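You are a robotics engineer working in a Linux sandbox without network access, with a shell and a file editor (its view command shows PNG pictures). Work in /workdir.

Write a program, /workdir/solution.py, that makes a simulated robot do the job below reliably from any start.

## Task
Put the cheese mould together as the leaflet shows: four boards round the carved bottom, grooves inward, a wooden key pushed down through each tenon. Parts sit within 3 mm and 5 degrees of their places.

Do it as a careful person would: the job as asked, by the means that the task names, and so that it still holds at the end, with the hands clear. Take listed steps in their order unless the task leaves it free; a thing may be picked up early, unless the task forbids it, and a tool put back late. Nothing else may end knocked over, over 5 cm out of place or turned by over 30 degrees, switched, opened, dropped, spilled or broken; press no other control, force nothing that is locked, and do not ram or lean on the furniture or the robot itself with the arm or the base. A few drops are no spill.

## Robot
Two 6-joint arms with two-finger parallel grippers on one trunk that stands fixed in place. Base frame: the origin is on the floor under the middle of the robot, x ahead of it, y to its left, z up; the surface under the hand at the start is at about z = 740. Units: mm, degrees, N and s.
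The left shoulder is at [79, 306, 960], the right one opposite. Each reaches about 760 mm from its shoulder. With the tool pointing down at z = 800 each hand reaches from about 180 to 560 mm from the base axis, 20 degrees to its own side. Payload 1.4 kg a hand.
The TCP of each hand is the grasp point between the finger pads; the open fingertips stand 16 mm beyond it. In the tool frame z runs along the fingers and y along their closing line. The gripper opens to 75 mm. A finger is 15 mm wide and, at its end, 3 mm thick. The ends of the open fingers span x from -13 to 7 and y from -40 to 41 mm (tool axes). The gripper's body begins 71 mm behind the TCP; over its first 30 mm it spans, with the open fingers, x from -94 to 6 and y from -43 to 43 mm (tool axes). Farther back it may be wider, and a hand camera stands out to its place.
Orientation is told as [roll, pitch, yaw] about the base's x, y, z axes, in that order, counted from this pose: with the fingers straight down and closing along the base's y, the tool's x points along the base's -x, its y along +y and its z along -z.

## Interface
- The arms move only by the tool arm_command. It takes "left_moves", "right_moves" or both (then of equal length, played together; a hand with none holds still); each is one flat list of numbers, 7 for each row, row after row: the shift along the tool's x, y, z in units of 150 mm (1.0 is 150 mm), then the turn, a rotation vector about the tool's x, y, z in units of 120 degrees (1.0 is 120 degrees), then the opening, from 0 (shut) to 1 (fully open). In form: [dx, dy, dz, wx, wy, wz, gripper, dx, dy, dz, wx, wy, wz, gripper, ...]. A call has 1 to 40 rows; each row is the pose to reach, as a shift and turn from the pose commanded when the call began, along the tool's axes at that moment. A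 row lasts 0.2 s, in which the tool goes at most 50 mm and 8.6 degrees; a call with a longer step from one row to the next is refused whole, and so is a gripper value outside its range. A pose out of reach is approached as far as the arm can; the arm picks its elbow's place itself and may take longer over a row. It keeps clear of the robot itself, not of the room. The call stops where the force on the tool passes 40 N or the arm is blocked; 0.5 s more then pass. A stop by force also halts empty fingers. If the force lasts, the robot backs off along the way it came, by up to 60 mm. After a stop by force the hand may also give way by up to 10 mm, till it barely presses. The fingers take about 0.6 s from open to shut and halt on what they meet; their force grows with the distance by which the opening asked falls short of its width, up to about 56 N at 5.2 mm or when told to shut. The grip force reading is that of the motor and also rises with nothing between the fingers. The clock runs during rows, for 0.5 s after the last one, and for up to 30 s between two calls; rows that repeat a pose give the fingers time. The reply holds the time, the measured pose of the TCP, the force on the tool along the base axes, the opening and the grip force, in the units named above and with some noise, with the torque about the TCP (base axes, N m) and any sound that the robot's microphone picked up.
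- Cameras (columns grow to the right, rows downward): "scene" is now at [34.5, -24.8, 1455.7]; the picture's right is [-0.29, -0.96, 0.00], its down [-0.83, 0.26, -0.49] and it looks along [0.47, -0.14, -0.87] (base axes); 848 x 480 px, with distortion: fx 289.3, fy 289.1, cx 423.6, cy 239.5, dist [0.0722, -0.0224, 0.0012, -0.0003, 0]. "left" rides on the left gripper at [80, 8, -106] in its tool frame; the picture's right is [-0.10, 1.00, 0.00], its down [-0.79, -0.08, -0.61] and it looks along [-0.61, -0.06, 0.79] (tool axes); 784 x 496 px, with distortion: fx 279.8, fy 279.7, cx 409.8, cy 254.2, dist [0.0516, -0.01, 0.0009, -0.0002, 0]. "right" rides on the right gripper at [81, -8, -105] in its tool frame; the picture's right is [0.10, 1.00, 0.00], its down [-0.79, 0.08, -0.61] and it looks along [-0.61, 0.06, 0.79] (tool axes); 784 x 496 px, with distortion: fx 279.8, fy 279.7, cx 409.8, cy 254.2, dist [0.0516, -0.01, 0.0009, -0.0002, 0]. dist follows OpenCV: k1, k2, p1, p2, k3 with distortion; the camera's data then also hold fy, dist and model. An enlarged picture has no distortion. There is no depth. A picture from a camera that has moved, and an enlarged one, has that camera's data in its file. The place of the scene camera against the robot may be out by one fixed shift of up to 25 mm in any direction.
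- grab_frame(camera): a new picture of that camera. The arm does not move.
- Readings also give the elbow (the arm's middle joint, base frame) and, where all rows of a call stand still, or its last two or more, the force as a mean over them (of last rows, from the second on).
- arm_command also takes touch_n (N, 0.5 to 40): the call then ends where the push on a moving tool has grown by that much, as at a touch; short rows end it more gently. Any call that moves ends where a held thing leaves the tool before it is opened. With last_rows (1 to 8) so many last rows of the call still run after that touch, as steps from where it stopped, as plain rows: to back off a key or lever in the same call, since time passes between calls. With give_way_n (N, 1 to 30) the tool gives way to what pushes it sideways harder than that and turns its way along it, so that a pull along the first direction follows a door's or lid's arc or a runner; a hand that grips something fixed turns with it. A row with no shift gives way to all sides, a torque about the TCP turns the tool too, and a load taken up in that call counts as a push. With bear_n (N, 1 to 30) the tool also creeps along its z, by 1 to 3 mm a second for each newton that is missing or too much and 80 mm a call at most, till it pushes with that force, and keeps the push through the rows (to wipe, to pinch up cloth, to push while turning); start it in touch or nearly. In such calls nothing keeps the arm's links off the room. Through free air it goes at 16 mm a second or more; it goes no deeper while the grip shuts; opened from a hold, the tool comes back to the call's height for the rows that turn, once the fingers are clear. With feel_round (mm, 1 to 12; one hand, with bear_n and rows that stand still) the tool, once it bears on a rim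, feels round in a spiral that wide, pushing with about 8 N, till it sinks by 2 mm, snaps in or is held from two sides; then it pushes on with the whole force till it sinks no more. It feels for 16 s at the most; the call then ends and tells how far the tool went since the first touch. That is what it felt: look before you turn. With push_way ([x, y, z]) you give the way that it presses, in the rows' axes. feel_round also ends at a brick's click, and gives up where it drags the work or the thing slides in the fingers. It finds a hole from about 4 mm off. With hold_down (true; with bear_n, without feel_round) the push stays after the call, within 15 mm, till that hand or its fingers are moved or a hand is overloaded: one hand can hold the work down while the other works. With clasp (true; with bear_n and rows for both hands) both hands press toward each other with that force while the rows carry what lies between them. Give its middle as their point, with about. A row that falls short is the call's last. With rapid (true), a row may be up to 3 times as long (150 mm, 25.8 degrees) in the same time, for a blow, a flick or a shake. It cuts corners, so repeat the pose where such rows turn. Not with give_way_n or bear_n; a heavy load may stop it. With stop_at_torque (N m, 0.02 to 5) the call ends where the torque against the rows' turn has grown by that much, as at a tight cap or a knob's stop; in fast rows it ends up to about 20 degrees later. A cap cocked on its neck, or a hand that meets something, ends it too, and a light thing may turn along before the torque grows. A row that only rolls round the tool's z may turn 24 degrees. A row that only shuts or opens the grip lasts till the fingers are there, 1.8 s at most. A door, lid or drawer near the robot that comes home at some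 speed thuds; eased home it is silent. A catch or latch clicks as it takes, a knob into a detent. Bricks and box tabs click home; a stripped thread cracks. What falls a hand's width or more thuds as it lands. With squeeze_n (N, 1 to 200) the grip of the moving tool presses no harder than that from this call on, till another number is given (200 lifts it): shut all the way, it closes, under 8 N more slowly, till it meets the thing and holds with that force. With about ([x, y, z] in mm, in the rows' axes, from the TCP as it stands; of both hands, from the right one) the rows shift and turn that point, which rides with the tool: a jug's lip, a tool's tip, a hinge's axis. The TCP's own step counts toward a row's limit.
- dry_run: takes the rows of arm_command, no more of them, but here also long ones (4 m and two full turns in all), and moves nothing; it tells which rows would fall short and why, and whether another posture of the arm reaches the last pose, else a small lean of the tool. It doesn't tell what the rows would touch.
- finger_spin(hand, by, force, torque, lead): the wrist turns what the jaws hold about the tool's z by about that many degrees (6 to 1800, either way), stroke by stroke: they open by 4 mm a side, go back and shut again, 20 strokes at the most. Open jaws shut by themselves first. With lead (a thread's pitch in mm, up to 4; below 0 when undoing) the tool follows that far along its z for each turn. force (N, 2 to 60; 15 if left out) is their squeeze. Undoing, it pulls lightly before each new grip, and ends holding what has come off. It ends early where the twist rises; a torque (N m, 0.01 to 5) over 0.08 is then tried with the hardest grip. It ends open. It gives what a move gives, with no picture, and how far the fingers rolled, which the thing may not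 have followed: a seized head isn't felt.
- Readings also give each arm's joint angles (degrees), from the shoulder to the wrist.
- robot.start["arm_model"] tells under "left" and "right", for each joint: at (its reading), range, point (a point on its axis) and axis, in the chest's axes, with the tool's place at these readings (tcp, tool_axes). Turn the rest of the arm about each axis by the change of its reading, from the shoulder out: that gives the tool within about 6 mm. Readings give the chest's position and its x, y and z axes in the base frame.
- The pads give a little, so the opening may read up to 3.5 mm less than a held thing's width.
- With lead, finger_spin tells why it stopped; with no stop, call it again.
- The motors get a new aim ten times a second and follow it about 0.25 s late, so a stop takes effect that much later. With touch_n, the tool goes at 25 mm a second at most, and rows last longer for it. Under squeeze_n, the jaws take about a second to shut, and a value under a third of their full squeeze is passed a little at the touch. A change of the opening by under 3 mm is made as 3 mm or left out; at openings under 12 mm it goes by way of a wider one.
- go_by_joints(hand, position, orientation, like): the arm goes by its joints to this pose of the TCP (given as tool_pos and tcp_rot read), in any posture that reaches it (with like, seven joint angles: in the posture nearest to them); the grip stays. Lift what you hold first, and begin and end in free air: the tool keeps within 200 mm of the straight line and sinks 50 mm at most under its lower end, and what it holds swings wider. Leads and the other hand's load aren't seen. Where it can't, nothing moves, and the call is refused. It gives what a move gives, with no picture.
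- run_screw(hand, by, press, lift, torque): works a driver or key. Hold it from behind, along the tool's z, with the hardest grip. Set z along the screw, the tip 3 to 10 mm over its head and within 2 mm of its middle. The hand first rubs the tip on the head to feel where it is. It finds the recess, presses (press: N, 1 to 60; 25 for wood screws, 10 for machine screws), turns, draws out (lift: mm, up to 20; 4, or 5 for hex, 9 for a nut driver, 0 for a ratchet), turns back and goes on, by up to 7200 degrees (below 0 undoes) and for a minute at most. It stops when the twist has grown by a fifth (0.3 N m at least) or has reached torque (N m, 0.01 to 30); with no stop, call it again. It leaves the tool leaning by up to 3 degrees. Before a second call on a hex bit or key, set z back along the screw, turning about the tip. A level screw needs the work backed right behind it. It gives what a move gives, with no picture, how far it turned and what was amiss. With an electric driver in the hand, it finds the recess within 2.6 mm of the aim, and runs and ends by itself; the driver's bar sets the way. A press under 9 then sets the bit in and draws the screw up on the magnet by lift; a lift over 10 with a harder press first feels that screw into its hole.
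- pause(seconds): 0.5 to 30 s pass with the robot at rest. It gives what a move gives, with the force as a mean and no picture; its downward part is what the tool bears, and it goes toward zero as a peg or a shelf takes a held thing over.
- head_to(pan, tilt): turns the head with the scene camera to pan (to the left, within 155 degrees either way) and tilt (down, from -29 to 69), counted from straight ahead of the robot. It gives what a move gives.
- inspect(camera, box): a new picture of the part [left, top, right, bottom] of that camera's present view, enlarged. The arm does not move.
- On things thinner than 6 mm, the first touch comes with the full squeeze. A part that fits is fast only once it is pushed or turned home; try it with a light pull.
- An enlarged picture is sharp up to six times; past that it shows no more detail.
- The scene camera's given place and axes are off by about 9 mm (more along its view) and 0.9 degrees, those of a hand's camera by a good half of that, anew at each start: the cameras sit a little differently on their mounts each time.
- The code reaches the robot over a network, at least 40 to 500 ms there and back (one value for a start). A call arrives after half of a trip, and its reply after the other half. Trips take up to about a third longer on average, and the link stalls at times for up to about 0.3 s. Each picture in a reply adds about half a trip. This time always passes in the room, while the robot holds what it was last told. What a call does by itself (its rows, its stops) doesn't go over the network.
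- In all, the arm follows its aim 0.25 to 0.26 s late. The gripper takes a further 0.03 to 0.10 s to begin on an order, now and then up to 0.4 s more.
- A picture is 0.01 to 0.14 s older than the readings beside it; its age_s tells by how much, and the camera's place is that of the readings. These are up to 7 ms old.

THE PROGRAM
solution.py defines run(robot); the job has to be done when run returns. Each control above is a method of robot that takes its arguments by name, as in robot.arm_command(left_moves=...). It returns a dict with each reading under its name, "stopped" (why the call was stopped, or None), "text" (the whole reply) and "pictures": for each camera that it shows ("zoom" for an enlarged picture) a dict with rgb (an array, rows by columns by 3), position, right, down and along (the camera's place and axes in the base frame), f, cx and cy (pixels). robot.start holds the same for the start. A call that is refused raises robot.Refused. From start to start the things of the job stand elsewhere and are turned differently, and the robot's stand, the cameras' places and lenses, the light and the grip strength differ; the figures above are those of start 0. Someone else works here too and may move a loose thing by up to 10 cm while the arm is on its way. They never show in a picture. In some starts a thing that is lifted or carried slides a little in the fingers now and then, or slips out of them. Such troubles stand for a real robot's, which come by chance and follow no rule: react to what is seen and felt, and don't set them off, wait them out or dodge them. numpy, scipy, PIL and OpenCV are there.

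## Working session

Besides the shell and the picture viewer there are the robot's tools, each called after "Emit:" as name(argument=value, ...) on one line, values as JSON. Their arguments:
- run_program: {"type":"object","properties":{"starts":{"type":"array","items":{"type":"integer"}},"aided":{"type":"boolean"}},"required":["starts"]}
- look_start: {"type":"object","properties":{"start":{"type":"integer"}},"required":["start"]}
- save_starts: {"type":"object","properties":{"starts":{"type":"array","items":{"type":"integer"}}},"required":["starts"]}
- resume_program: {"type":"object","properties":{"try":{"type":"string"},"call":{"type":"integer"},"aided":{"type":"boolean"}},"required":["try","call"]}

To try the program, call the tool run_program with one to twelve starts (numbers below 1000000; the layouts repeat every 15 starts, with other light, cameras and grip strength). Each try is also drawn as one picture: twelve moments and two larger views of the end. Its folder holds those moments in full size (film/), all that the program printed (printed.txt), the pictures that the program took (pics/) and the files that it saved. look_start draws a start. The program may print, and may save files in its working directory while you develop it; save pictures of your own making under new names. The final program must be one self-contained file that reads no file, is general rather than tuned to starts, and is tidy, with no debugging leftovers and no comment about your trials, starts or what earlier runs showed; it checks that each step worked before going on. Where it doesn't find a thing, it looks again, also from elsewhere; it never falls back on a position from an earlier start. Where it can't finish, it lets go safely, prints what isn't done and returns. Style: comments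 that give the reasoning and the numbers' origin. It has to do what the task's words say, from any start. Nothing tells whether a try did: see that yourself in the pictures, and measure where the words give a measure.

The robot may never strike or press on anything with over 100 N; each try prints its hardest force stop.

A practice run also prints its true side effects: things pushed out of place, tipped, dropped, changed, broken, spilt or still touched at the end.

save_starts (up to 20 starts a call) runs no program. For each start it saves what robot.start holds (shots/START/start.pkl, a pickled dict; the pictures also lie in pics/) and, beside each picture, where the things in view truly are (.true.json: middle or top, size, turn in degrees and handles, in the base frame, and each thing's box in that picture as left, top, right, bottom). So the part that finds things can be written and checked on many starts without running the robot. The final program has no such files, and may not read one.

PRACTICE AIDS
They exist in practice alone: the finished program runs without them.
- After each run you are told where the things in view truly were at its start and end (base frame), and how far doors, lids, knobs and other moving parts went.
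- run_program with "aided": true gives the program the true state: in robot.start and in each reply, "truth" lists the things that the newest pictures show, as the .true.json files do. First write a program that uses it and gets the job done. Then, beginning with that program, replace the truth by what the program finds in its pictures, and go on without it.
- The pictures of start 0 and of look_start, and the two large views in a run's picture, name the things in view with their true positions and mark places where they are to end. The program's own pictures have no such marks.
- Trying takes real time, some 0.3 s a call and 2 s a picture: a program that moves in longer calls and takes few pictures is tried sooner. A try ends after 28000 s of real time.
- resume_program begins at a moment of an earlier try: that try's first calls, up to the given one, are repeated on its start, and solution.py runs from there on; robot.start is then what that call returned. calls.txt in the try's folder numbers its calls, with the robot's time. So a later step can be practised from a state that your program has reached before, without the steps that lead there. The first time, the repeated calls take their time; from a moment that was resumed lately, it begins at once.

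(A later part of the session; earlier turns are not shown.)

```bash
cd /workdir; cat src/30_world.py src/40_seeing.py
```

```text
# ---------------------------------------------------------------- what is where
# The joints leave under a millimetre of play, while the hands are read to some degrees only. So
# the parts' poses and the errors of arms and cameras are all estimated together, in one Kalman
# filter that every picture feeds.

KINDS = ("bottom", "tenon", "tenon", "mortise", "mortise", "holder", "holder", "key", "key", "key", "key")


def spread(mm, degrees):
    """Standard deviations of a twist; either argument is one number or one for each axis."""
    return np.r_[np.broadcast_to(mm, 3), np.radians(np.broadcast_to(degrees, 3))]


def flat_spread(pose, mm, degrees):
    """The spread, in a resting part's own axes, of its sliding on the table."""
    level = abs(pose[2, :3]) < 0.6
    return spread(mm * level, degrees * ~level)


def read_pose(reply, hand):
    pose = shift(*reply[hand + "_tool_pos"])
    pose[:3, :3] = Rotation.from_euler("xyz", reply[hand + "_tcp_rot"], degrees=True).as_matrix()
    return pose @ DOWN


def camera_pose(data):
    pose = shift(*data["position"])
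    pose[:3, :3] = Rotation.from_matrix(np.column_stack([data["right"], data["down"], data["along"]])).as_matrix()
    return pose


class Part:
    def __init__(self, kind, slot):
        self.kind, self.shape, self.slot = kind, SHAPES[kind], slot
        self.anchor = None  # its pose in the base frame, or in that of the hand that holds it; None if lost
        self.hand = None
        self.star = 0.0     # evidence that a board's star, and so its groove, is on the side believed


class World:
    # The arms' errors are those that the robot's description gives (2 to 6 degrees at the hand),
    # shared among the joints' zeros and their sag; what neither explains came to 1 mm and 0.3 degrees.
    PLAY = spread(1.0, 0.3)
    ARM_ERRORS = {"zeros": np.radians([1.5] * 6), "sag": np.radians([0.6] * 3), "play": PLAY,
                  "mount": spread((4, 4, 7), 0.5)}

    def __init__(self, start):
        errors = {"scene": spread(16, 0.9)}
        errors.update({(hand, name): size for hand in HANDS for name, size in self.ARM_ERRORS.items()})
        errors.update({number: np.zeros(6) for number in range(len(KINDS))})
        ends = np.cumsum([len(size) for size in errors.values()])
        self.slots = {name: slice(end - len(size), end) for (name, size), end in zip(errors.items(), ends)}
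        self.state = np.zeros(ends[-1])
        self.cov = np.diag(np.concatenate(list(errors.values())) ** 2)
        self.parts = [Part(kind, self.slots[number]) for number, kind in enumerate(KINDS)]
        self.read = {hand: read_pose(start, hand) for hand in HANDS}
        self.width = {hand: start[hand + "_width"] for hand in HANDS}
        self.mount = {hand: inv(self.read[hand]) @ camera_pose(start["pictures"][hand]) for hand in HANDS}
        self.head = camera_pose(start["pictures"]["scene"])
        self.table_tint = {}

    def known(self, *kinds):
        return [part for part in self.parts if part.anchor is not None and (not kinds or part.kind in kinds)]

    def held(self, hand):
        return next((part for part in self.known() if part.hand == hand), None)

    # Each of the next three gives a pose and its twist per unit of the state.

    def hand(self, hand):
        angles = inverse(hand, self.read[hand])
        levers = self.levers(hand, angles)
        frames = forward(hand, angles + self.joint_errors(hand, levers))
        jacobian = np.zeros((6, len(self.state)))
        joints = np.column_stack([adjoint(frame)[:, 3 + "xyz".index(axis)] for frame, axis in zip(frames, JOINT_AXES)])
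        jacobian[:, self.slots[hand, "zeros"]] = joints
        jacobian[:, self.slots[hand, "sag"]] = joints[:, 1:4] * levers
        # At full stretch the model's arm falls a little short of the reading; the rest is kept.
        rest = inv(forward(hand, angles)[-1]) @ self.read[hand]
        return self.offset(frames[-1] @ rest, jacobian, self.slots[hand, "play"])

    def camera(self, camera):
        if camera == "scene":
            return self.offset(self.head, np.zeros((6, len(self.state))), self.slots["scene"])
        pose, jacobian = self.hand(camera)
        return self.offset(pose @ self.mount[camera], jacobian, self.slots[camera, "mount"])

    def part(self, part):
        pose, jacobian = self.hand(part.hand) if part.hand else (np.eye(4), np.zeros((6, len(self.state))))
        return self.offset(pose @ part.anchor, jacobian, part.slot)

    def offset(self, pose, jacobian, slot):
        pose = pose @ from_twist(self.state[slot])
        jacobian[:, slot] = adjoint(pose)
        return pose, jacobian

    def pose(self, thing):
        """The best estimate for a part or, given its name, a hand."""
        return (self.hand(thing) if thing in HANDS else self.part(thing))[0]

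    @staticmethod
    def levers(hand, angles):
        """How far the hand's weight hangs out from the three pitching joints, in units of 300 mm."""
        frames = forward(hand, angles)
        outward = frames[0][:3, 0]
        return np.array([(frames[-1][:3, 3] - frame[:3, 3]) @ outward for frame in frames[1:4]]) / 300

    def joint_errors(self, hand, levers):
        sag = np.r_[0, self.state[self.slots[hand, "sag"]] * levers, 0, 0]
        return np.degrees(self.state[self.slots[hand, "zeros"]] + sag)

    def to_reading(self, hand, pose):
        """What the hand will read when it truly is at this pose."""
        pose = pose @ inv(from_twist(self.state[self.slots[hand, "play"]]))
        angles = inverse(hand, pose)
        rest = inv(forward(hand, angles)[-1]) @ pose
        return forward(hand, angles - self.joint_errors(hand, self.levers(hand, angles)))[-1] @ rest

    def note_reading(self, hand, reading):
        """The farther an arm has moved, the less of its play is still known."""
        distance, angle = apart(self.read[hand], reading)
        self.read[hand] = reading
        if distance > 0.4 or angle > 0.25:
            slot, kept = self.slots[hand, "play"], 0.9 * np.exp(-distance / 60 - angle / 15)
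            self.state[slot] *= kept
            self.cov[slot] *= kept
            self.cov[:, slot] *= kept
            self.cov[slot, slot] += np.diag(self.PLAY ** 2) * (1 - kept ** 2)

    def loosen(self, part, size):
        self.cov[part.slot, part.slot] += np.diag(size ** 2)

    def put(self, part, pose, size, hand=None):
        """Takes a part to be at a pose (in the hand's frame if one holds it), forgetting all else."""
        part.anchor, part.hand = pose, hand
        self.cov[part.slot] = self.cov[:, part.slot] = 0
        self.loosen(part, size)

    def put_by(self, part, pose, size, jacobian):
        """Takes a part to be at a pose that is known relative to something else, whose errors it shares."""
        link = np.eye(len(self.state))
        link[part.slot] = adjoint(inv(pose)) @ jacobian * (size > 0)[:, None]
        part.anchor, part.hand = pose, None
        self.cov = link @ self.cov @ link.T
        self.loosen(part, size)

    def turn_round(self, part):
        signs = np.ones(len(self.state))
        signs[part.slot] = -1, -1, 1, -1, -1, 1
        part.anchor, part.star = part.anchor @ turn("z", 180), -part.star
        self.cov *= np.outer(signs, signs)

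    def fold(self):
        """Moves the parts' corrections out of the state, so that they stay small."""
        for part in self.known():
            part.anchor = part.anchor @ from_twist(self.state[part.slot])
        self.state[self.parts[0].slot.start:] = 0

    def save(self):
        return self.state.copy(), self.cov.copy(), [(part.anchor, part.hand, part.star) for part in self.parts]

    def restore(self, saved):
        self.state, self.cov = saved[0].copy(), saved[1].copy()
        for part, fields in zip(self.parts, saved[2]):
            part.anchor, part.hand, part.star = fields

    def fingers(self, hand):
        """The fingers' poses in the tool's frame."""
        return [(FINGERS[sign], shift(y=sign * self.width[hand] / 2)) for sign in (1, -1)]

    def bodies(self, camera):
        """All that a camera may see, as shapes with their poses: the parts first, then the robot."""
        bodies = [(part.shape, self.pose(part)) for part in self.known()]
        for hand in sorted(HANDS, key=lambda name: name != camera):
            tool = self.pose(hand)
            bodies += [(shape, tool @ pose) for shape, pose in self.fingers(hand)] + [(PALM, tool)]
            if hand != camera:
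                frames = forward(hand, inverse(hand, tool))
                bodies += [(CAMERA_MOUNT, tool)] + [(shape, frames[joint]) for joint, shape in ARM_LINKS.items()]
        return bodies + [(TRUNK, np.eye(4))]


# ---------------------------------------------------------------- matching edges
# A tint is (log R/G, log G/B, log brightness), taken relative to the table's in the same picture,
# which cancels the light and the camera's cast. Means and spreads are from the parts' pictures.

TINT = np.array([(0, 0, -0.2), (0.35, 0.17, 0.2), (0.61, 0.2, -0.3), (0.45, 0.32, 0), (0.45, 0.04, -0.8),
                 (0.11, -0.2, -0.5), (0.3, 0, 0)])
TINT_SPREAD = np.array([(0.05, 0.07, 0.8), (0.1, 0.13, 0.6), (0.11, 0.13, 0.6), (0.09, 0.12, 0.6), (0.1, 0.13, 0.45),
                        (0.06, 0.1, 0.5), (2, 2, 3)])
BACK = 720.0        # behind this x stand the leaflet, the can and the bowl
FITS = 0.6          # a part that is where it is believed shows 0.8 of its outline or more, others under 0.5
EDGE_ERROR = 0.2    # how far a whole edge of a shape may be from the real one


def tint(rgb):
    red, green, blue = np.moveaxis(np.log(rgb + 6.0), -1, 0)  # the offset keeps grain from colouring the dark
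    return np.stack([red - green, green - blue, (red + green + blue) / 3], -1)


def unlikeness(tints, colours):
    """Squared distance in spreads. Shade reddens every colour, and deep shade leaves little of any."""
    light = tints[..., 2:]
    slack = TINT_SPREAD[colours] + 0.4 * np.maximum(-light - 0.6, 0)
    return np.sum(((tints + light * (0.12, 0.12, 0) - TINT[colours]) / slack) ** 2, -1)


class Picture:
    """An enlarged picture, which is free of distortion."""

    def __init__(self, camera, data):
        self.camera, self.given = camera, camera_pose(data)
        self.rgb = np.asarray(data["rgb"], np.float32)
        self.size = np.array(self.rgb.shape[1::-1])
        self.focal, self.centre = data["f"], np.array([data["cx"], data["cy"]])

    def project(self, eye, points):
        local = (points - eye[:3, 3]) @ eye[:3, :3]
        return local[..., :2] / np.maximum(local[..., 2:], 1e-3) * self.focal + self.centre, local[..., 2]

    def rays(self, eye, pixels):
        return np.c_[(pixels - self.centre) / self.focal, np.ones(len(pixels))] @ eye[:3, :3].T

    def inside(self, pixels, margin=0):
        return np.all((pixels >= margin) & (pixels <= self.size - 1 - margin), -1)

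    def sample(self, pixels, image=None):
        return cv2.remap(self.rgb if image is None else image, pixels.astype(np.float32), None, cv2.INTER_LINEAR,
                         borderMode=cv2.BORDER_REPLICATE)


def trace(bodies, eye, rays):
    """What each ray meets first: depth, the body's number (-1 for none), face and colour."""
    depth = np.where(rays[:, 2] < -0.05, (TABLE - 0.5 - eye[2, 3]) / np.minimum(rays[:, 2], -0.05), 1e4)
    ground = eye[:3, 3] + rays * depth[:, None]
    colour = np.where((ground[:, 0] > 120) & (ground[:, 0] < BACK) & (abs(ground[:, 1]) < 700), GREEN, ANY)
    body, face = np.full(len(rays), -1), np.zeros(len(rays), int)
    for number, (shape, pose) in enumerate(bodies):
        hits, faces = shape.cast((eye[:3, 3] - pose[:3, 3]) @ pose[:3, :3], rays @ pose[:3, :3])
        nearer = hits < depth
        depth[nearer], body[nearer], face[nearer], colour[nearer] = hits[nearer], number, faces[nearer], shape.colour
    return depth, body, face, colour


def table_tint(world, picture):
    """The table's tint where the picture should show it; else as this camera last saw it."""
    eye = world.camera(picture.camera)[0]
    grid = np.stack(np.meshgrid(*[np.linspace(5, size - 5, 24) for size in picture.size]), -1).reshape(-1, 2)
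    tints = tint(picture.sample(grid[None])[0])
    bare = trace(world.bodies(picture.camera), eye, picture.rays(eye, grid))[3] == GREEN
    bare &= tints[:, 0] < np.percentile(tints[:, 0], 5) + 0.15  # nothing else is as green
    if bare.sum() > 40 or picture.camera not in world.table_tint:
        world.table_tint[picture.camera] = np.median(tints[bare if bare.any() else slice(None)], 0)
    return world.table_tint[picture.camera]


class Outline:
    """Points on the edges that the picture should show if all were as believed."""

    def __init__(self, world, picture, parts, fingers):
        bodies, known = world.bodies(picture.camera), world.known()
        eye, eye_jacobian = world.camera(picture.camera)
        self.jacobians = {known.index(part): world.part(part)[1] - eye_jacobian for part in parts}
        if fingers:
            self.jacobians.update({len(known) + n: world.hand(picture.camera)[1] - eye_jacobian for n in (0, 1)})
        ends = np.vstack([carry(bodies[n][1], bodies[n][0].edges.reshape(-1, 3)) for n in self.jacobians]).reshape(-1, 2, 3)
        owner = np.concatenate([np.full(len(bodies[n][0].edges), n) for n in self.jacobians])
        is_mark = np.concatenate([bodies[n][0].is_mark for n in self.jacobians])

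        tips, depths = picture.project(eye, ends)
        length = np.linalg.norm(tips[:, 1] - tips[:, 0], axis=1)
        count = np.where((length > 5) & (depths.min(1) > 15), np.clip(np.round(length / 10), 1, 60), 0).astype(int)
        edge = np.repeat(np.arange(len(ends)), count)
        share = (np.arange(len(edge)) - (np.cumsum(count) - count)[edge] + 0.5) / count[edge]
        points = ends[edge, 0] + share[:, None] * (ends[edge, 1] - ends[edge, 0])
        pixels, depth = picture.project(eye, points)
        keep = picture.inside(pixels, 6)
        keep[keep] = trace(bodies, eye, picture.rays(eye, pixels[keep]))[0] > depth[keep] - 0.4
        edge, points, pixels, depth = edge[keep], points[keep], pixels[keep], depth[keep]
        tangent = (tips[edge, 1] - tips[edge, 0]) / length[edge, None]
        normal = tangent[:, ::-1] * (1, -1)

        # An edge is usable where it parts two faces. One that another edge blurs into counts for
        # less, and only if it parts two colours.
        beside = pixels + np.array([-3, -0.7, 0.7, 3])[:, None, None] * normal
        _, body, face, colour = [a.reshape(4, -1) for a in trace(bodies, eye, picture.rays(eye, beside.reshape(-1, 2)))]
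        label, own = body * 100000 + face, body[1:3] == owner[edge]
        crisp = (label[0] == label[1]) & (label[2] == label[3])
        keep = crisp | (colour[0] == colour[1]) & (colour[1] != colour[2]) & (colour[2] == colour[3])
        keep &= np.where(is_mark[edge], own.all(0), own.any(0) & (label[1] != label[2]))

        edge = edge[keep]
        self.owner, self.is_mark, self.colours = owner[edge], is_mark[edge], colour[1:3, keep].T
        self.points, self.pixels, self.normal, self.tangent = points[keep], pixels[keep], normal[keep], tangent[keep]
        self.plain = (self.colours[:, 0] != self.colours[:, 1]) & (self.colours != ANY).all(1)
        self.scale = picture.focal / depth[keep]  # pixels to the mm
        self.error = np.hypot(EDGE_ERROR * self.scale, np.where(crisp[keep], 0, 1.0))
        self.sharers = np.bincount(edge, minlength=1)[edge]
        sideways = np.sum(self.normal * (self.pixels - picture.centre), 1) / picture.focal
        self.pull = np.c_[self.normal, -sideways] @ eye[:3, :3].T * self.scale[:, None]
        per_twist = np.c_[self.pull, np.cross(self.points, self.pull)]
        self.found = np.zeros(len(edge), bool)
        self.rows = np.zeros((len(edge), len(world.state)))  # pixels along the normal per unit of the state
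        for number, jacobian in self.jacobians.items():
            self.rows[self.owner == number] = per_twist[self.owner == number] @ jacobian

    def doubt(self, cov):
        return np.sqrt(np.maximum(np.sum(self.rows @ cov * self.rows, 1), 0))

    def search(self, picture, table, reach):
        """The likeliest few edges across each point: their offsets in pixels, and how well they suit."""
        steps = np.arange(-int(reach.max()) - 5, int(reach.max()) + 6)
        across = self.pixels[:, None] + steps[:, None] * self.normal[:, None]
        profile = np.mean([picture.sample(across + along * self.tangent[:, None]) for along in (-2, -1, 0, 1, 2)], 0)
        slope = np.linalg.norm(gaussian_filter1d(profile, 1.0, axis=1, order=1), axis=2)
        before, here, after = slope[:, 3:-5], slope[:, 4:-4], slope[:, 5:-3]
        peak = (here > before) & (here >= after) & picture.inside(across[:, 4:-4], 2) & (abs(steps[4:-4]) <= reach[:, None])
        point, step = np.nonzero(peak & (here > 1.5))
        before, here, after = before[point, step], here[point, step], after[point, step]
        offset = steps[step + 4] + 0.5 * (after - before) / (2 * here - before - after)
        sides = np.stack([profile[point, step + 1] + profile[point, step + 2],
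                          profile[point, step + 6] + profile[point, step + 7]], 1) / 2
        misfit = unlikeness(tint(sides) - table, self.colours[point]).sum(1) / np.where(self.is_mark[point], 4, 1)
        contrast = here / (sides.mean((1, 2)) + 30)
        suits = contrast ** 2 / (contrast ** 2 + 0.04 ** 2) / (1 + (misfit / 10) ** 3)
        offsets, merits = np.zeros((2, *peak.shape))
        offsets[point, step], merits[point, step] = offset, suits
        best = np.argsort(-merits, 1)[:, :5]
        self.offsets, self.merits = np.take_along_axis(offsets, best, 1), np.take_along_axis(merits, best, 1)

    def match(self, moved, doubt):
        """Shares each point among its edges by nearness: mean offset, its variance, and the chance of a match."""
        weights = self.merits * np.exp(-0.5 * ((self.offsets - moved[:, None]) / doubt[:, None]) ** 2)
        total = weights.sum(1) + 1e-12
        mean = np.sum(weights * self.offsets, 1) / total
        return mean, np.sum(weights * (self.offsets - mean[:, None]) ** 2, 1) / total, total / (total + 0.15)


def absorb(world, picture, parts=None, within=40.0, fingers=False):
    """Corrects the world by one picture. The search starts as wide as the doubt is (at most
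    `within` pixels) and narrows round by round. Returns the outline as finally matched."""
    parts = world.known() if parts is None else parts
    table, prior, cov = table_tint(world, picture), world.state.copy(), world.cov
    blur = within
    for _ in range(14):
        outline = Outline(world, picture, parts, fingers)
        if not len(outline.rows):
            world.state = prior
            return outline
        floor = np.hypot(0.7, 1.5 * outline.error)
        doubt = np.minimum(outline.doubt(cov), within)
        blur = min(blur, np.percentile(doubt, 95))
        outline.search(picture, table, np.minimum(3 * np.hypot(doubt, floor) + blur + 2, 100))
        start = world.state.copy()
        for _ in range(3):
            moved = outline.rows @ (world.state - start)
            width = np.hypot(doubt, floor)
            offset, variance, chance = outline.match(moved, width)
            chance *= np.where(outline.plain, 1, 1 / (1 + (doubt / 3) ** 2))  # creases and carvings look alike
            # The points of one edge share its error, and while the search is wide, its mismatch too.
            shared = outline.error ** 2 + blur ** 2 + variance
            weighted = outline.rows.T * (chance / (0.5 ** 2 + shared * (1 + outline.sharers / 2)))
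            information = weighted @ outline.rows
            cov = np.linalg.solve(np.eye(len(prior)) + world.cov @ information, world.cov)
            world.state = prior + cov @ (weighted @ offset + information @ (start - prior))
            doubt = np.minimum(np.hypot(outline.doubt(cov), np.minimum(blur, outline.doubt(world.cov))), within)
            miss = (offset - outline.rows @ (world.state - start)) ** 2
            blur = np.clip(1.5 * np.sqrt(chance @ miss / (chance.sum() + 1e-9)), 0.8 * blur, 0.93 * blur)
        moved = outline.rows @ (world.state - start)
        if blur < 1.0 and np.percentile(abs(moved), 95) < 1.0:
            break
    outline.found = np.max(outline.merits * (abs(outline.offsets - moved[:, None]) < 1.5 * floor[:, None]), 1) > 0.2
    world.cov = (cov + cov.T) / 2
    world.fold()
    return outline


def agreement(world, outline, part):
    """The share of a part's plain outline that was found, or None if too little was in view. It is
    taken along the part and across it, as a board that has slid along itself still fits its long edges."""
    own = (outline.owner == world.known().index(part)) & (outline.plain | outline.is_mark & (part.kind == "bottom"))
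    if own.sum() < 10:
        return None
    telling = (outline.pull[own] / outline.scale[own, None] @ world.pose(part)[:3, :2]) ** 2
    return float(np.min((outline.found[own] @ telling + 0.35) / (telling.sum(0) + 0.5)))


def weigh_star(world, picture, part):
    """A board's outer face bears a star and its grooved face does not. Adds what the picture shows
    of this to the evidence, and turns the believed board round if that is against it."""
    eye, pose = world.camera(picture.camera)[0], world.pose(part)
    seen_from = carry(inv(pose), [eye[:3, 3]])[0] - (0, 0, STAR_Z)
    distance, side = np.linalg.norm(seen_from), np.sign(seen_from[1])
    slant = (abs(seen_from[1]) - BOARD_FACE) / distance
    if slant < 0.22 or slant * picture.focal / distance < 0.35:  # a petal must be over 2 pixels wide
        return
    # The upper five petals lie clear of the groove; each is compared with the bare wood beside it.
    angles = np.radians(np.arange(0, 181, 45)[:, None] + (0, -22.5, 22.5)).ravel()
    radii = np.tile((BOARD_STAR[1], 17, 17), 5)
    points = carry(pose, np.c_[radii * np.cos(angles), np.full(15, side * BOARD_FACE), STAR_Z + radii * np.sin(angles)])
    pixels, depth = picture.project(eye, points)
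    clear = picture.inside(pixels) & (trace(world.bodies(picture.camera), eye, picture.rays(eye, pixels))[0] > depth - 1)
    clear = clear.reshape(5, 3).all(1)
    if clear.sum() < 3:
        return
    green = np.log(picture.sample(pixels.reshape(5, 3, 2))[clear, :, 1] + 6)
    darker = np.median(green[:, 1:].mean(1) - green[:, 0])
    part.star -= side * np.clip((darker - 0.26) / 0.1, -1, 1)
    if part.star < 0:
        world.turn_round(part)


def world_from(world, picture, parts=None, within=40.0):
    """Takes in a picture, and tells for each part how well it agrees."""
    outline = absorb(world, picture, parts, within)
    shares = {part: agreement(world, outline, part) for part in world.known()}
    for board in world.known("tenon", "mortise"):
        if (shares[board] or 0) > FITS and board.star < 3:
            weigh_star(world, picture, board)
    return shares
```

```bash
cd /workdir; cat src/50_rig.py src/55_mould.py src/60_finding.py
```

```text
# ---------------------------------------------------------------- moving and looking

FULL_OPENING = 75.0
# Degrees by which friction lets each joint trail its aim, as measured in free air. The joints
# stick and slip, so a move also ends about half a millimetre off, by chance.
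FRICTION = np.array([0.1, 0.42, 0.3, 0.18, 0.25, 0.25])


def in_fingers(part, mm):
    """The spread of a held part's sliding on the pads, on which it lies flat; a degree goes with a mm."""
    return spread((mm, 0.03, mm), (0.05, mm, 0.05))


def tool(x, y, z, heading=0.0):
    """The tool's pose, fingers down. At heading 0 its camera is on the robot's side."""
    return shift(x, y, z) @ turn("z", heading) @ DOWN


def rest_pose(hand):
    """Out to the side, where the arm hides nothing on the table from the scene camera."""
    return tool(190, 540 * SIDE[hand], 965)


def sweep(hand, start, goal, count):
    """Poses on the way from start to goal. The way goes round the shoulder and keeps the roll
    joint within its range; what is level in the hand at both ends stays level."""
    def polar(pose):
        x, y = pose[:2, 3] - arm_base(hand)[:2]
        swing, heading = np.degrees(np.arctan2(y, x)), np.degrees(np.arctan2(-pose[0, 1], pose[1, 1]))
        tilt = to_twist(turn("z", -heading) @ pose @ DOWN)[3:]
        return np.r_[swing, np.hypot(x, y), pose[2, 3], wrap(heading - swing), tilt]

    way = np.linspace(polar(start), polar(goal), count + 1)[1:]
    poses = np.tile(np.eye(4), (count, 1, 1))
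    poses[:, :3, :3] = Rotation.from_rotvec(way[:, 4:]).as_matrix()
    return (shift(*arm_base(hand)[:2]) @ turn("z", way[:, 0]) @ shift(way[:, 1], 0, way[:, 2])
            @ turn("z", way[:, 3]) @ poses @ DOWN)


def line(start, goal, step, turn_step=6.0):
    twist = to_twist(inv(start) @ goal)
    count = int(max(np.linalg.norm(twist[:3]) / step, np.degrees(np.linalg.norm(twist[3:])) / turn_step)) + 1
    return [start @ from_twist(twist * share) for share in np.arange(1, count + 1) / count]


class Rig:
    """The robot's controls, in terms of true poses."""

    def __init__(self, robot):
        self.robot, self.world = robot, World(robot.start)
        self.lens = {camera: (data["f"], np.array([data["cx"], data["cy"]]), np.array(data["rgb"].shape[1::-1]))
                     for camera, data in robot.start["pictures"].items()}
        self.aim = dict(self.world.read)  # the poses last commanded, as readings
        self.trail = {hand: np.zeros(6) for hand in HANDS}  # how much of the friction each joint has taken up
        self.opening = dict.fromkeys(HANDS, FULL_OPENING)
        self.reply = robot.start

    def note(self, reply):
        self.reply = reply
        for hand in HANDS:
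            self.world.note_reading(hand, read_pose(reply, hand))
            self.world.width[hand] = reply[hand + "_width"]

    def play(self, hand, poses, **options):
        """Sends poses as rows, 20 to a call so that no call turns by half a turn."""
        for first in range(0, len(poses), 20):
            rows = [np.r_[to_twist(inv(self.aim[hand]) @ pose) / spread(150, 120), self.opening[hand] / FULL_OPENING]
                    for pose in poses[first:first + 20]]
            try:
                self.note(self.robot.arm_command(**{hand + "_moves": np.ravel(rows).tolist()}, **options))
            except self.robot.Refused as refusal:
                raise Trouble(f"a move was refused: {refusal}") from None
            for pose in poses[first:first + 20]:
                turned = inverse(hand, pose) - inverse(hand, self.aim[hand])
                self.aim[hand], self.trail[hand] = pose, np.clip(self.trail[hand] + turned, -FRICTION, FRICTION)
            if self.reply["stopped"] or any(key.startswith(hand + " hand out of reach") for key in self.reply):
                self.aim[hand] = self.world.read[hand]
                raise Trouble(f"the {hand} arm stopped: {self.reply['stopped'] or 'out of reach'}")

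    def travel(self, hand, goal, opening=None):
        """A long move through free air, at 175 mm and 35 degrees a second at most."""
        self.opening[hand] = self.opening[hand] if opening is None else opening
        start, goal = self.aim[hand], self.world.to_reading(hand, goal)
        steps = [apart(*pair) for pair in itertools.pairwise([start, *sweep(hand, start, goal, 12)])]
        self.play(hand, sweep(hand, start, goal, int(12 * np.max(np.array(steps) / (35, 7))) + 1))

    def lag(self, hand):
        return inv(self.world.read[hand]) @ self.aim[hand]

    def move(self, hand, goal, step=25.0, **options):
        """A straight move. The arm's present lag is expected to stay, except in the joints that
        clearly turn back: those are given their friction the other way."""
        aim = self.world.to_reading(hand, goal) @ self.lag(hand)
        angles, trail = inverse(hand, aim), self.trail[hand]
        turned = angles - inverse(hand, self.aim[hand])
        extra = np.clip(trail + 1.5 * (turned - np.clip(turned, -0.2, 0.2)), -FRICTION, FRICTION) - trail
        aim = forward(hand, angles + extra)[-1] @ inv(forward(hand, angles)[-1]) @ aim
        self.play(hand, line(self.aim[hand], aim, step), **options)

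    def push(self, hand, offset, step=25.0, **options):
        """Shifts the aim along the base's axes, wherever the hand has got to."""
        self.play(hand, line(self.aim[hand], shift(*offset) @ self.aim[hand], step), **options)

    def grip(self, hand, opening, **options):
        self.opening[hand] = opening
        self.play(hand, [self.aim[hand]] * 2, **options)

    def take_picture(self, camera, points, margin=10.0):
        """An enlarged picture that holds these points, with a margin in mm."""
        focal, centre, size = self.lens[camera]
        local = carry(inv(self.world.camera(camera)[0]), points)
        depth = np.maximum(local[:, 2:], 30)
        pixels, pad = local[:, :2] / depth * focal + centre, margin * focal / depth
        low, high = np.clip((pixels - pad).min(0), 0, size), np.clip((pixels + pad).max(0), 0, size)
        half = size / 2 * max(np.max((high - low) / size), 1 / 6)  # sharp up to six times
        middle = np.clip((low + high) / 2, half, size - half)
        reply = self.robot.inspect(camera=camera, box=np.r_[middle - half, middle + half].round().astype(int).tolist())
        picture = Picture(camera, reply["pictures"]["zoom"])
        # The camera's place comes with more decimals than the tool's pose does.
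        if camera == "scene":
            self.world.head = picture.given
        else:
            self.world.note_reading(camera, picture.given @ inv(self.world.mount[camera]))
        return picture

    def look(self, camera, parts, points=None, margin=12.0):
        """Looks at parts (or at points among them) and returns those that are not where they were
        believed. A part that fits badly may have been nudged or have slid: it is sought round about."""
        world = self.world
        if points is None:
            points = np.vstack([carry(world.pose(part), part.shape.corners) for part in parts])
        picture = self.take_picture(camera, points, margin)
        before = world.save()
        strays = [part for part, share in world_from(world, picture).items() if share is not None and share < FITS]
        if strays:
            world.restore(before)
            for part in strays:
                world.loosen(part, in_fingers(part, 5) if part.hand else flat_spread(part.anchor, 6, 5))
            shares = world_from(world, picture)
            strays = [part for part in strays if (shares[part] or 0) < FITS]
        if strays:
            world.restore(before)
            others = [part for part in world.known() if part not in strays]
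            world_from(world, picture, others)
        return [part for part in parts if part in strays]

    def see(self, camera, parts, points=None, margin=12.0):
        for part in self.look(camera, parts, points, margin):
            raise Trouble(f"a {part.kind} is not where it was")


# ---------------------------------------------------------------- the mould
# It is built where both arms reach it with their fingers straight down: the tenon boards near and
# far, the mortise boards left and right.

SEAT_TURNS = {"tenon": (90, -90), "mortise": (0, 180)}


def mould_frame(world):
    """The bottom's pose, with that one of its four like ways round which faces the robot."""
    pose = world.pose(world.known("bottom")[0])
    return pose @ turn("z", wrap(yaw_of(pose), 90) - yaw_of(pose))


def seats(frame, kind):
    return [frame @ turn("z", angle) @ shift(y=-SEAT) for angle in SEAT_TURNS[kind]]


def key_seat(end):
    """A key's place in a tenon board's frame: its head's shoulders rest on the tenon."""
    return shift(end * np.mean(KEY_HOLE_X), 0, TENON_Z[1] - KEY_NECK) @ turn("z", 90)


def key_seats(world):
    return [(board, end) for board in world.known("tenon") for end in (1, -1)]


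def misfit(world, part, seat):
    """Distance and angle from a seat; a key may be either way round."""
    ways = (0, 180) if part.kind == "key" else (0,)
    return min((apart(seat @ turn("z", way), world.pose(part)) for way in ways), key=lambda gap: gap[1])


def sitter(world, kind, seat, within=(4.5, 6.0)):
    """The part that sits at a seat, if any."""
    return next((part for part in world.known(kind) if not part.hand and np.all(np.less(misfit(world, part, seat), within))), None)


def is_seated(world, part):
    if not world.known("bottom"):
        return False
    if part.kind == "key":
        places = [world.pose(board) @ key_seat(end) for board, end in key_seats(world)]
    else:
        places = seats(mould_frame(world), part.kind)
    return any(sitter(world, part.kind, place) is part for place in places)


def is_upright(pose):
    return pose[2, 2] > 0.9


# ---------------------------------------------------------------- finding the parts

CELL = 3.0
GRID_X, GRID_Y = np.arange(190, BACK - 10, CELL), np.arange(-700, 700, CELL)
UPRIGHT = np.eye(4)
# The ways in which each kind comes to rest on the table, from its own frame to a frame on the table.
FALLEN = shift(0, BOARD_TOP / 2, BOARD_FACE) @ turn("x", 90)
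RESTS = {"bottom": [UPRIGHT], "mortise": [UPRIGHT, FALLEN], "tenon": [UPRIGHT, FALLEN], "holder": [UPRIGHT],
         "key": [shift(0, KEY_TOP / 2, KEY_FACE) @ turn("x", 90)]}


def likeness(world, picture, colour):
    """For each pixel, the chance that it has this colour. What other wood hides, or a part already
    found, may be anything."""
    tints = tint(cv2.GaussianBlur(picture.rgb, (0, 0), 0.8)) - table_tint(world, picture)
    odds = np.array([np.exp(-0.5 * np.minimum(unlikeness(tints, np.array(n)), 40)) for n in range(ANY)])
    chance = (odds[colour] + 0.35 * (odds[PINE:GREY].sum(0) - odds[colour])) / (odds.sum(0) + 1e-3)
    eye = world.camera(picture.camera)[0]
    hidden = np.zeros(chance.shape, np.uint8)
    for part in world.known():
        for low, high in part.shape.boxes:
            pixels = picture.project(eye, carry(world.pose(part), box(*zip(low, high))))[0]
            cv2.fillConvexPoly(hidden, cv2.convexHull(pixels.round().astype(np.int32)), 1)
    return np.where(hidden, 0.3, chance).astype(np.float32)


def likely_poses(world, picture, kind):
    """Poses at which a kind of part may rest, best first. Its colour must fill its cross-sections at
    three heights, and must not go on round it at all of them."""
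    shape, eye = SHAPES[kind], world.camera(picture.camera)[0]
    chance = likeness(world, picture, shape.colour)
    ground = np.stack(np.meshgrid(GRID_X, GRID_Y, [TABLE], indexing="ij"), -1)[:, :, 0]
    span = np.arange(-36, 37) * CELL
    patch = np.stack(np.meshgrid(span, span, [0], indexing="ij"), -1).reshape(-1, 3)
    found = []
    for rest in RESTS[kind]:
        low, high = np.percentile(carry(rest, shape.corners)[:, 2], (0, 100))
        heights = low + (high - low) * np.array([0.08, 0.63, 0.94])
        layers = [picture.sample(picture.project(eye, ground + (0, 0, z))[0], chance) for z in heights]
        yaws = np.arange(0, {"bottom": 90, "key": 360}.get(kind, 180), 5)
        scores = []
        for yaw in yaws:
            cuts = [shape.holds(carry(inv(turn("z", yaw) @ rest), patch + (0, 0, z))).reshape(len(span), -1) for z in heights]
            core = np.all(cuts, 0).astype(np.uint8)
            rim = cv2.dilate(core, np.ones((7, 7))) - cv2.dilate(core, np.ones((3, 3)))
            filled = [cv2.filter2D(layer, -1, cut / cut.sum()) for layer, cut in zip(layers, cuts)]
            scores.append(np.mean(filled, 0) - 0.7 * cv2.filter2D(np.min(layers, 0), -1, rim / rim.sum()))
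        best, turned = np.max(scores, 0), np.argmax(scores, 0)
        for i, j in np.argwhere((best == cv2.dilate(best, np.ones((11, 11)))) & (best > 0.35)):
            found.append((best[i, j], on_table(GRID_X[i], GRID_Y[j], yaws[turned[i, j]]) @ rest))
    return [pose for _, pose in sorted(found, key=lambda entry: -entry[0])]


def try_poses(rig, part, guesses, camera="scene"):
    """Looks closely at each guess (a pose, its spread, and what it is relative to) and keeps the best fit."""
    world = rig.world
    before, best = world.save(), None
    least = 0.45  # parts not yet found may hide some of the outline
    for pose, size, jacobian in guesses:
        world.put_by(part, pose, size, jacobian)
        part.star = 0.0
        picture = rig.take_picture(camera, carry(pose, part.shape.corners), 25)
        share = world_from(world, picture, within=14.0)[part] or 0
        if share > least and apart(pose, world.pose(part))[0] < 45:
            least, best = share, world.save()
        world.restore(before)
        if least > 0.8:
            break
    world.restore(best or before)
    return best is not None


def key_places(world):
    """Where keys may stand: in the holders and in the tenons."""
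    places = [(holder, shift(x, 0, KEY_IN_HOLDER) @ turn("z", 90)) for holder in world.known("holder") for x in both(HOLDER_HOLE)]
    places += [(board, key_seat(end)) for board in world.known("tenon") if is_seated(world, board) for end in (1, -1)]
    return [(world.pose(base) @ place, spread(0.7, (2, 2, 12)), world.part(base)[1]) for base, place in places]


def find_missing(rig, picture):
    world = rig.world

    def vacant(pose, kind):
        middle = carry(pose, [SHAPES[kind].middle + (0, 0, 15 * (kind == "key"))])
        return not any(part.shape.holds(carry(inv(world.pose(part)), middle), 1)[0] for part in world.known())

    for kind in RESTS:
        for part in [part for part in world.parts if part.kind == kind and part.anchor is None]:
            if kind == "key" and try_poses(rig, part, [guess for guess in key_places(world) if vacant(guess[0], kind)]):
                continue
            poses = [pose for pose in likely_poses(world, picture, kind) if vacant(pose, kind)][:4]
            unrelated = np.zeros((6, len(world.state)))
            try_poses(rig, part, [(pose, flat_spread(pose, 40, 10), unrelated) for pose in poses], picture.camera)
```

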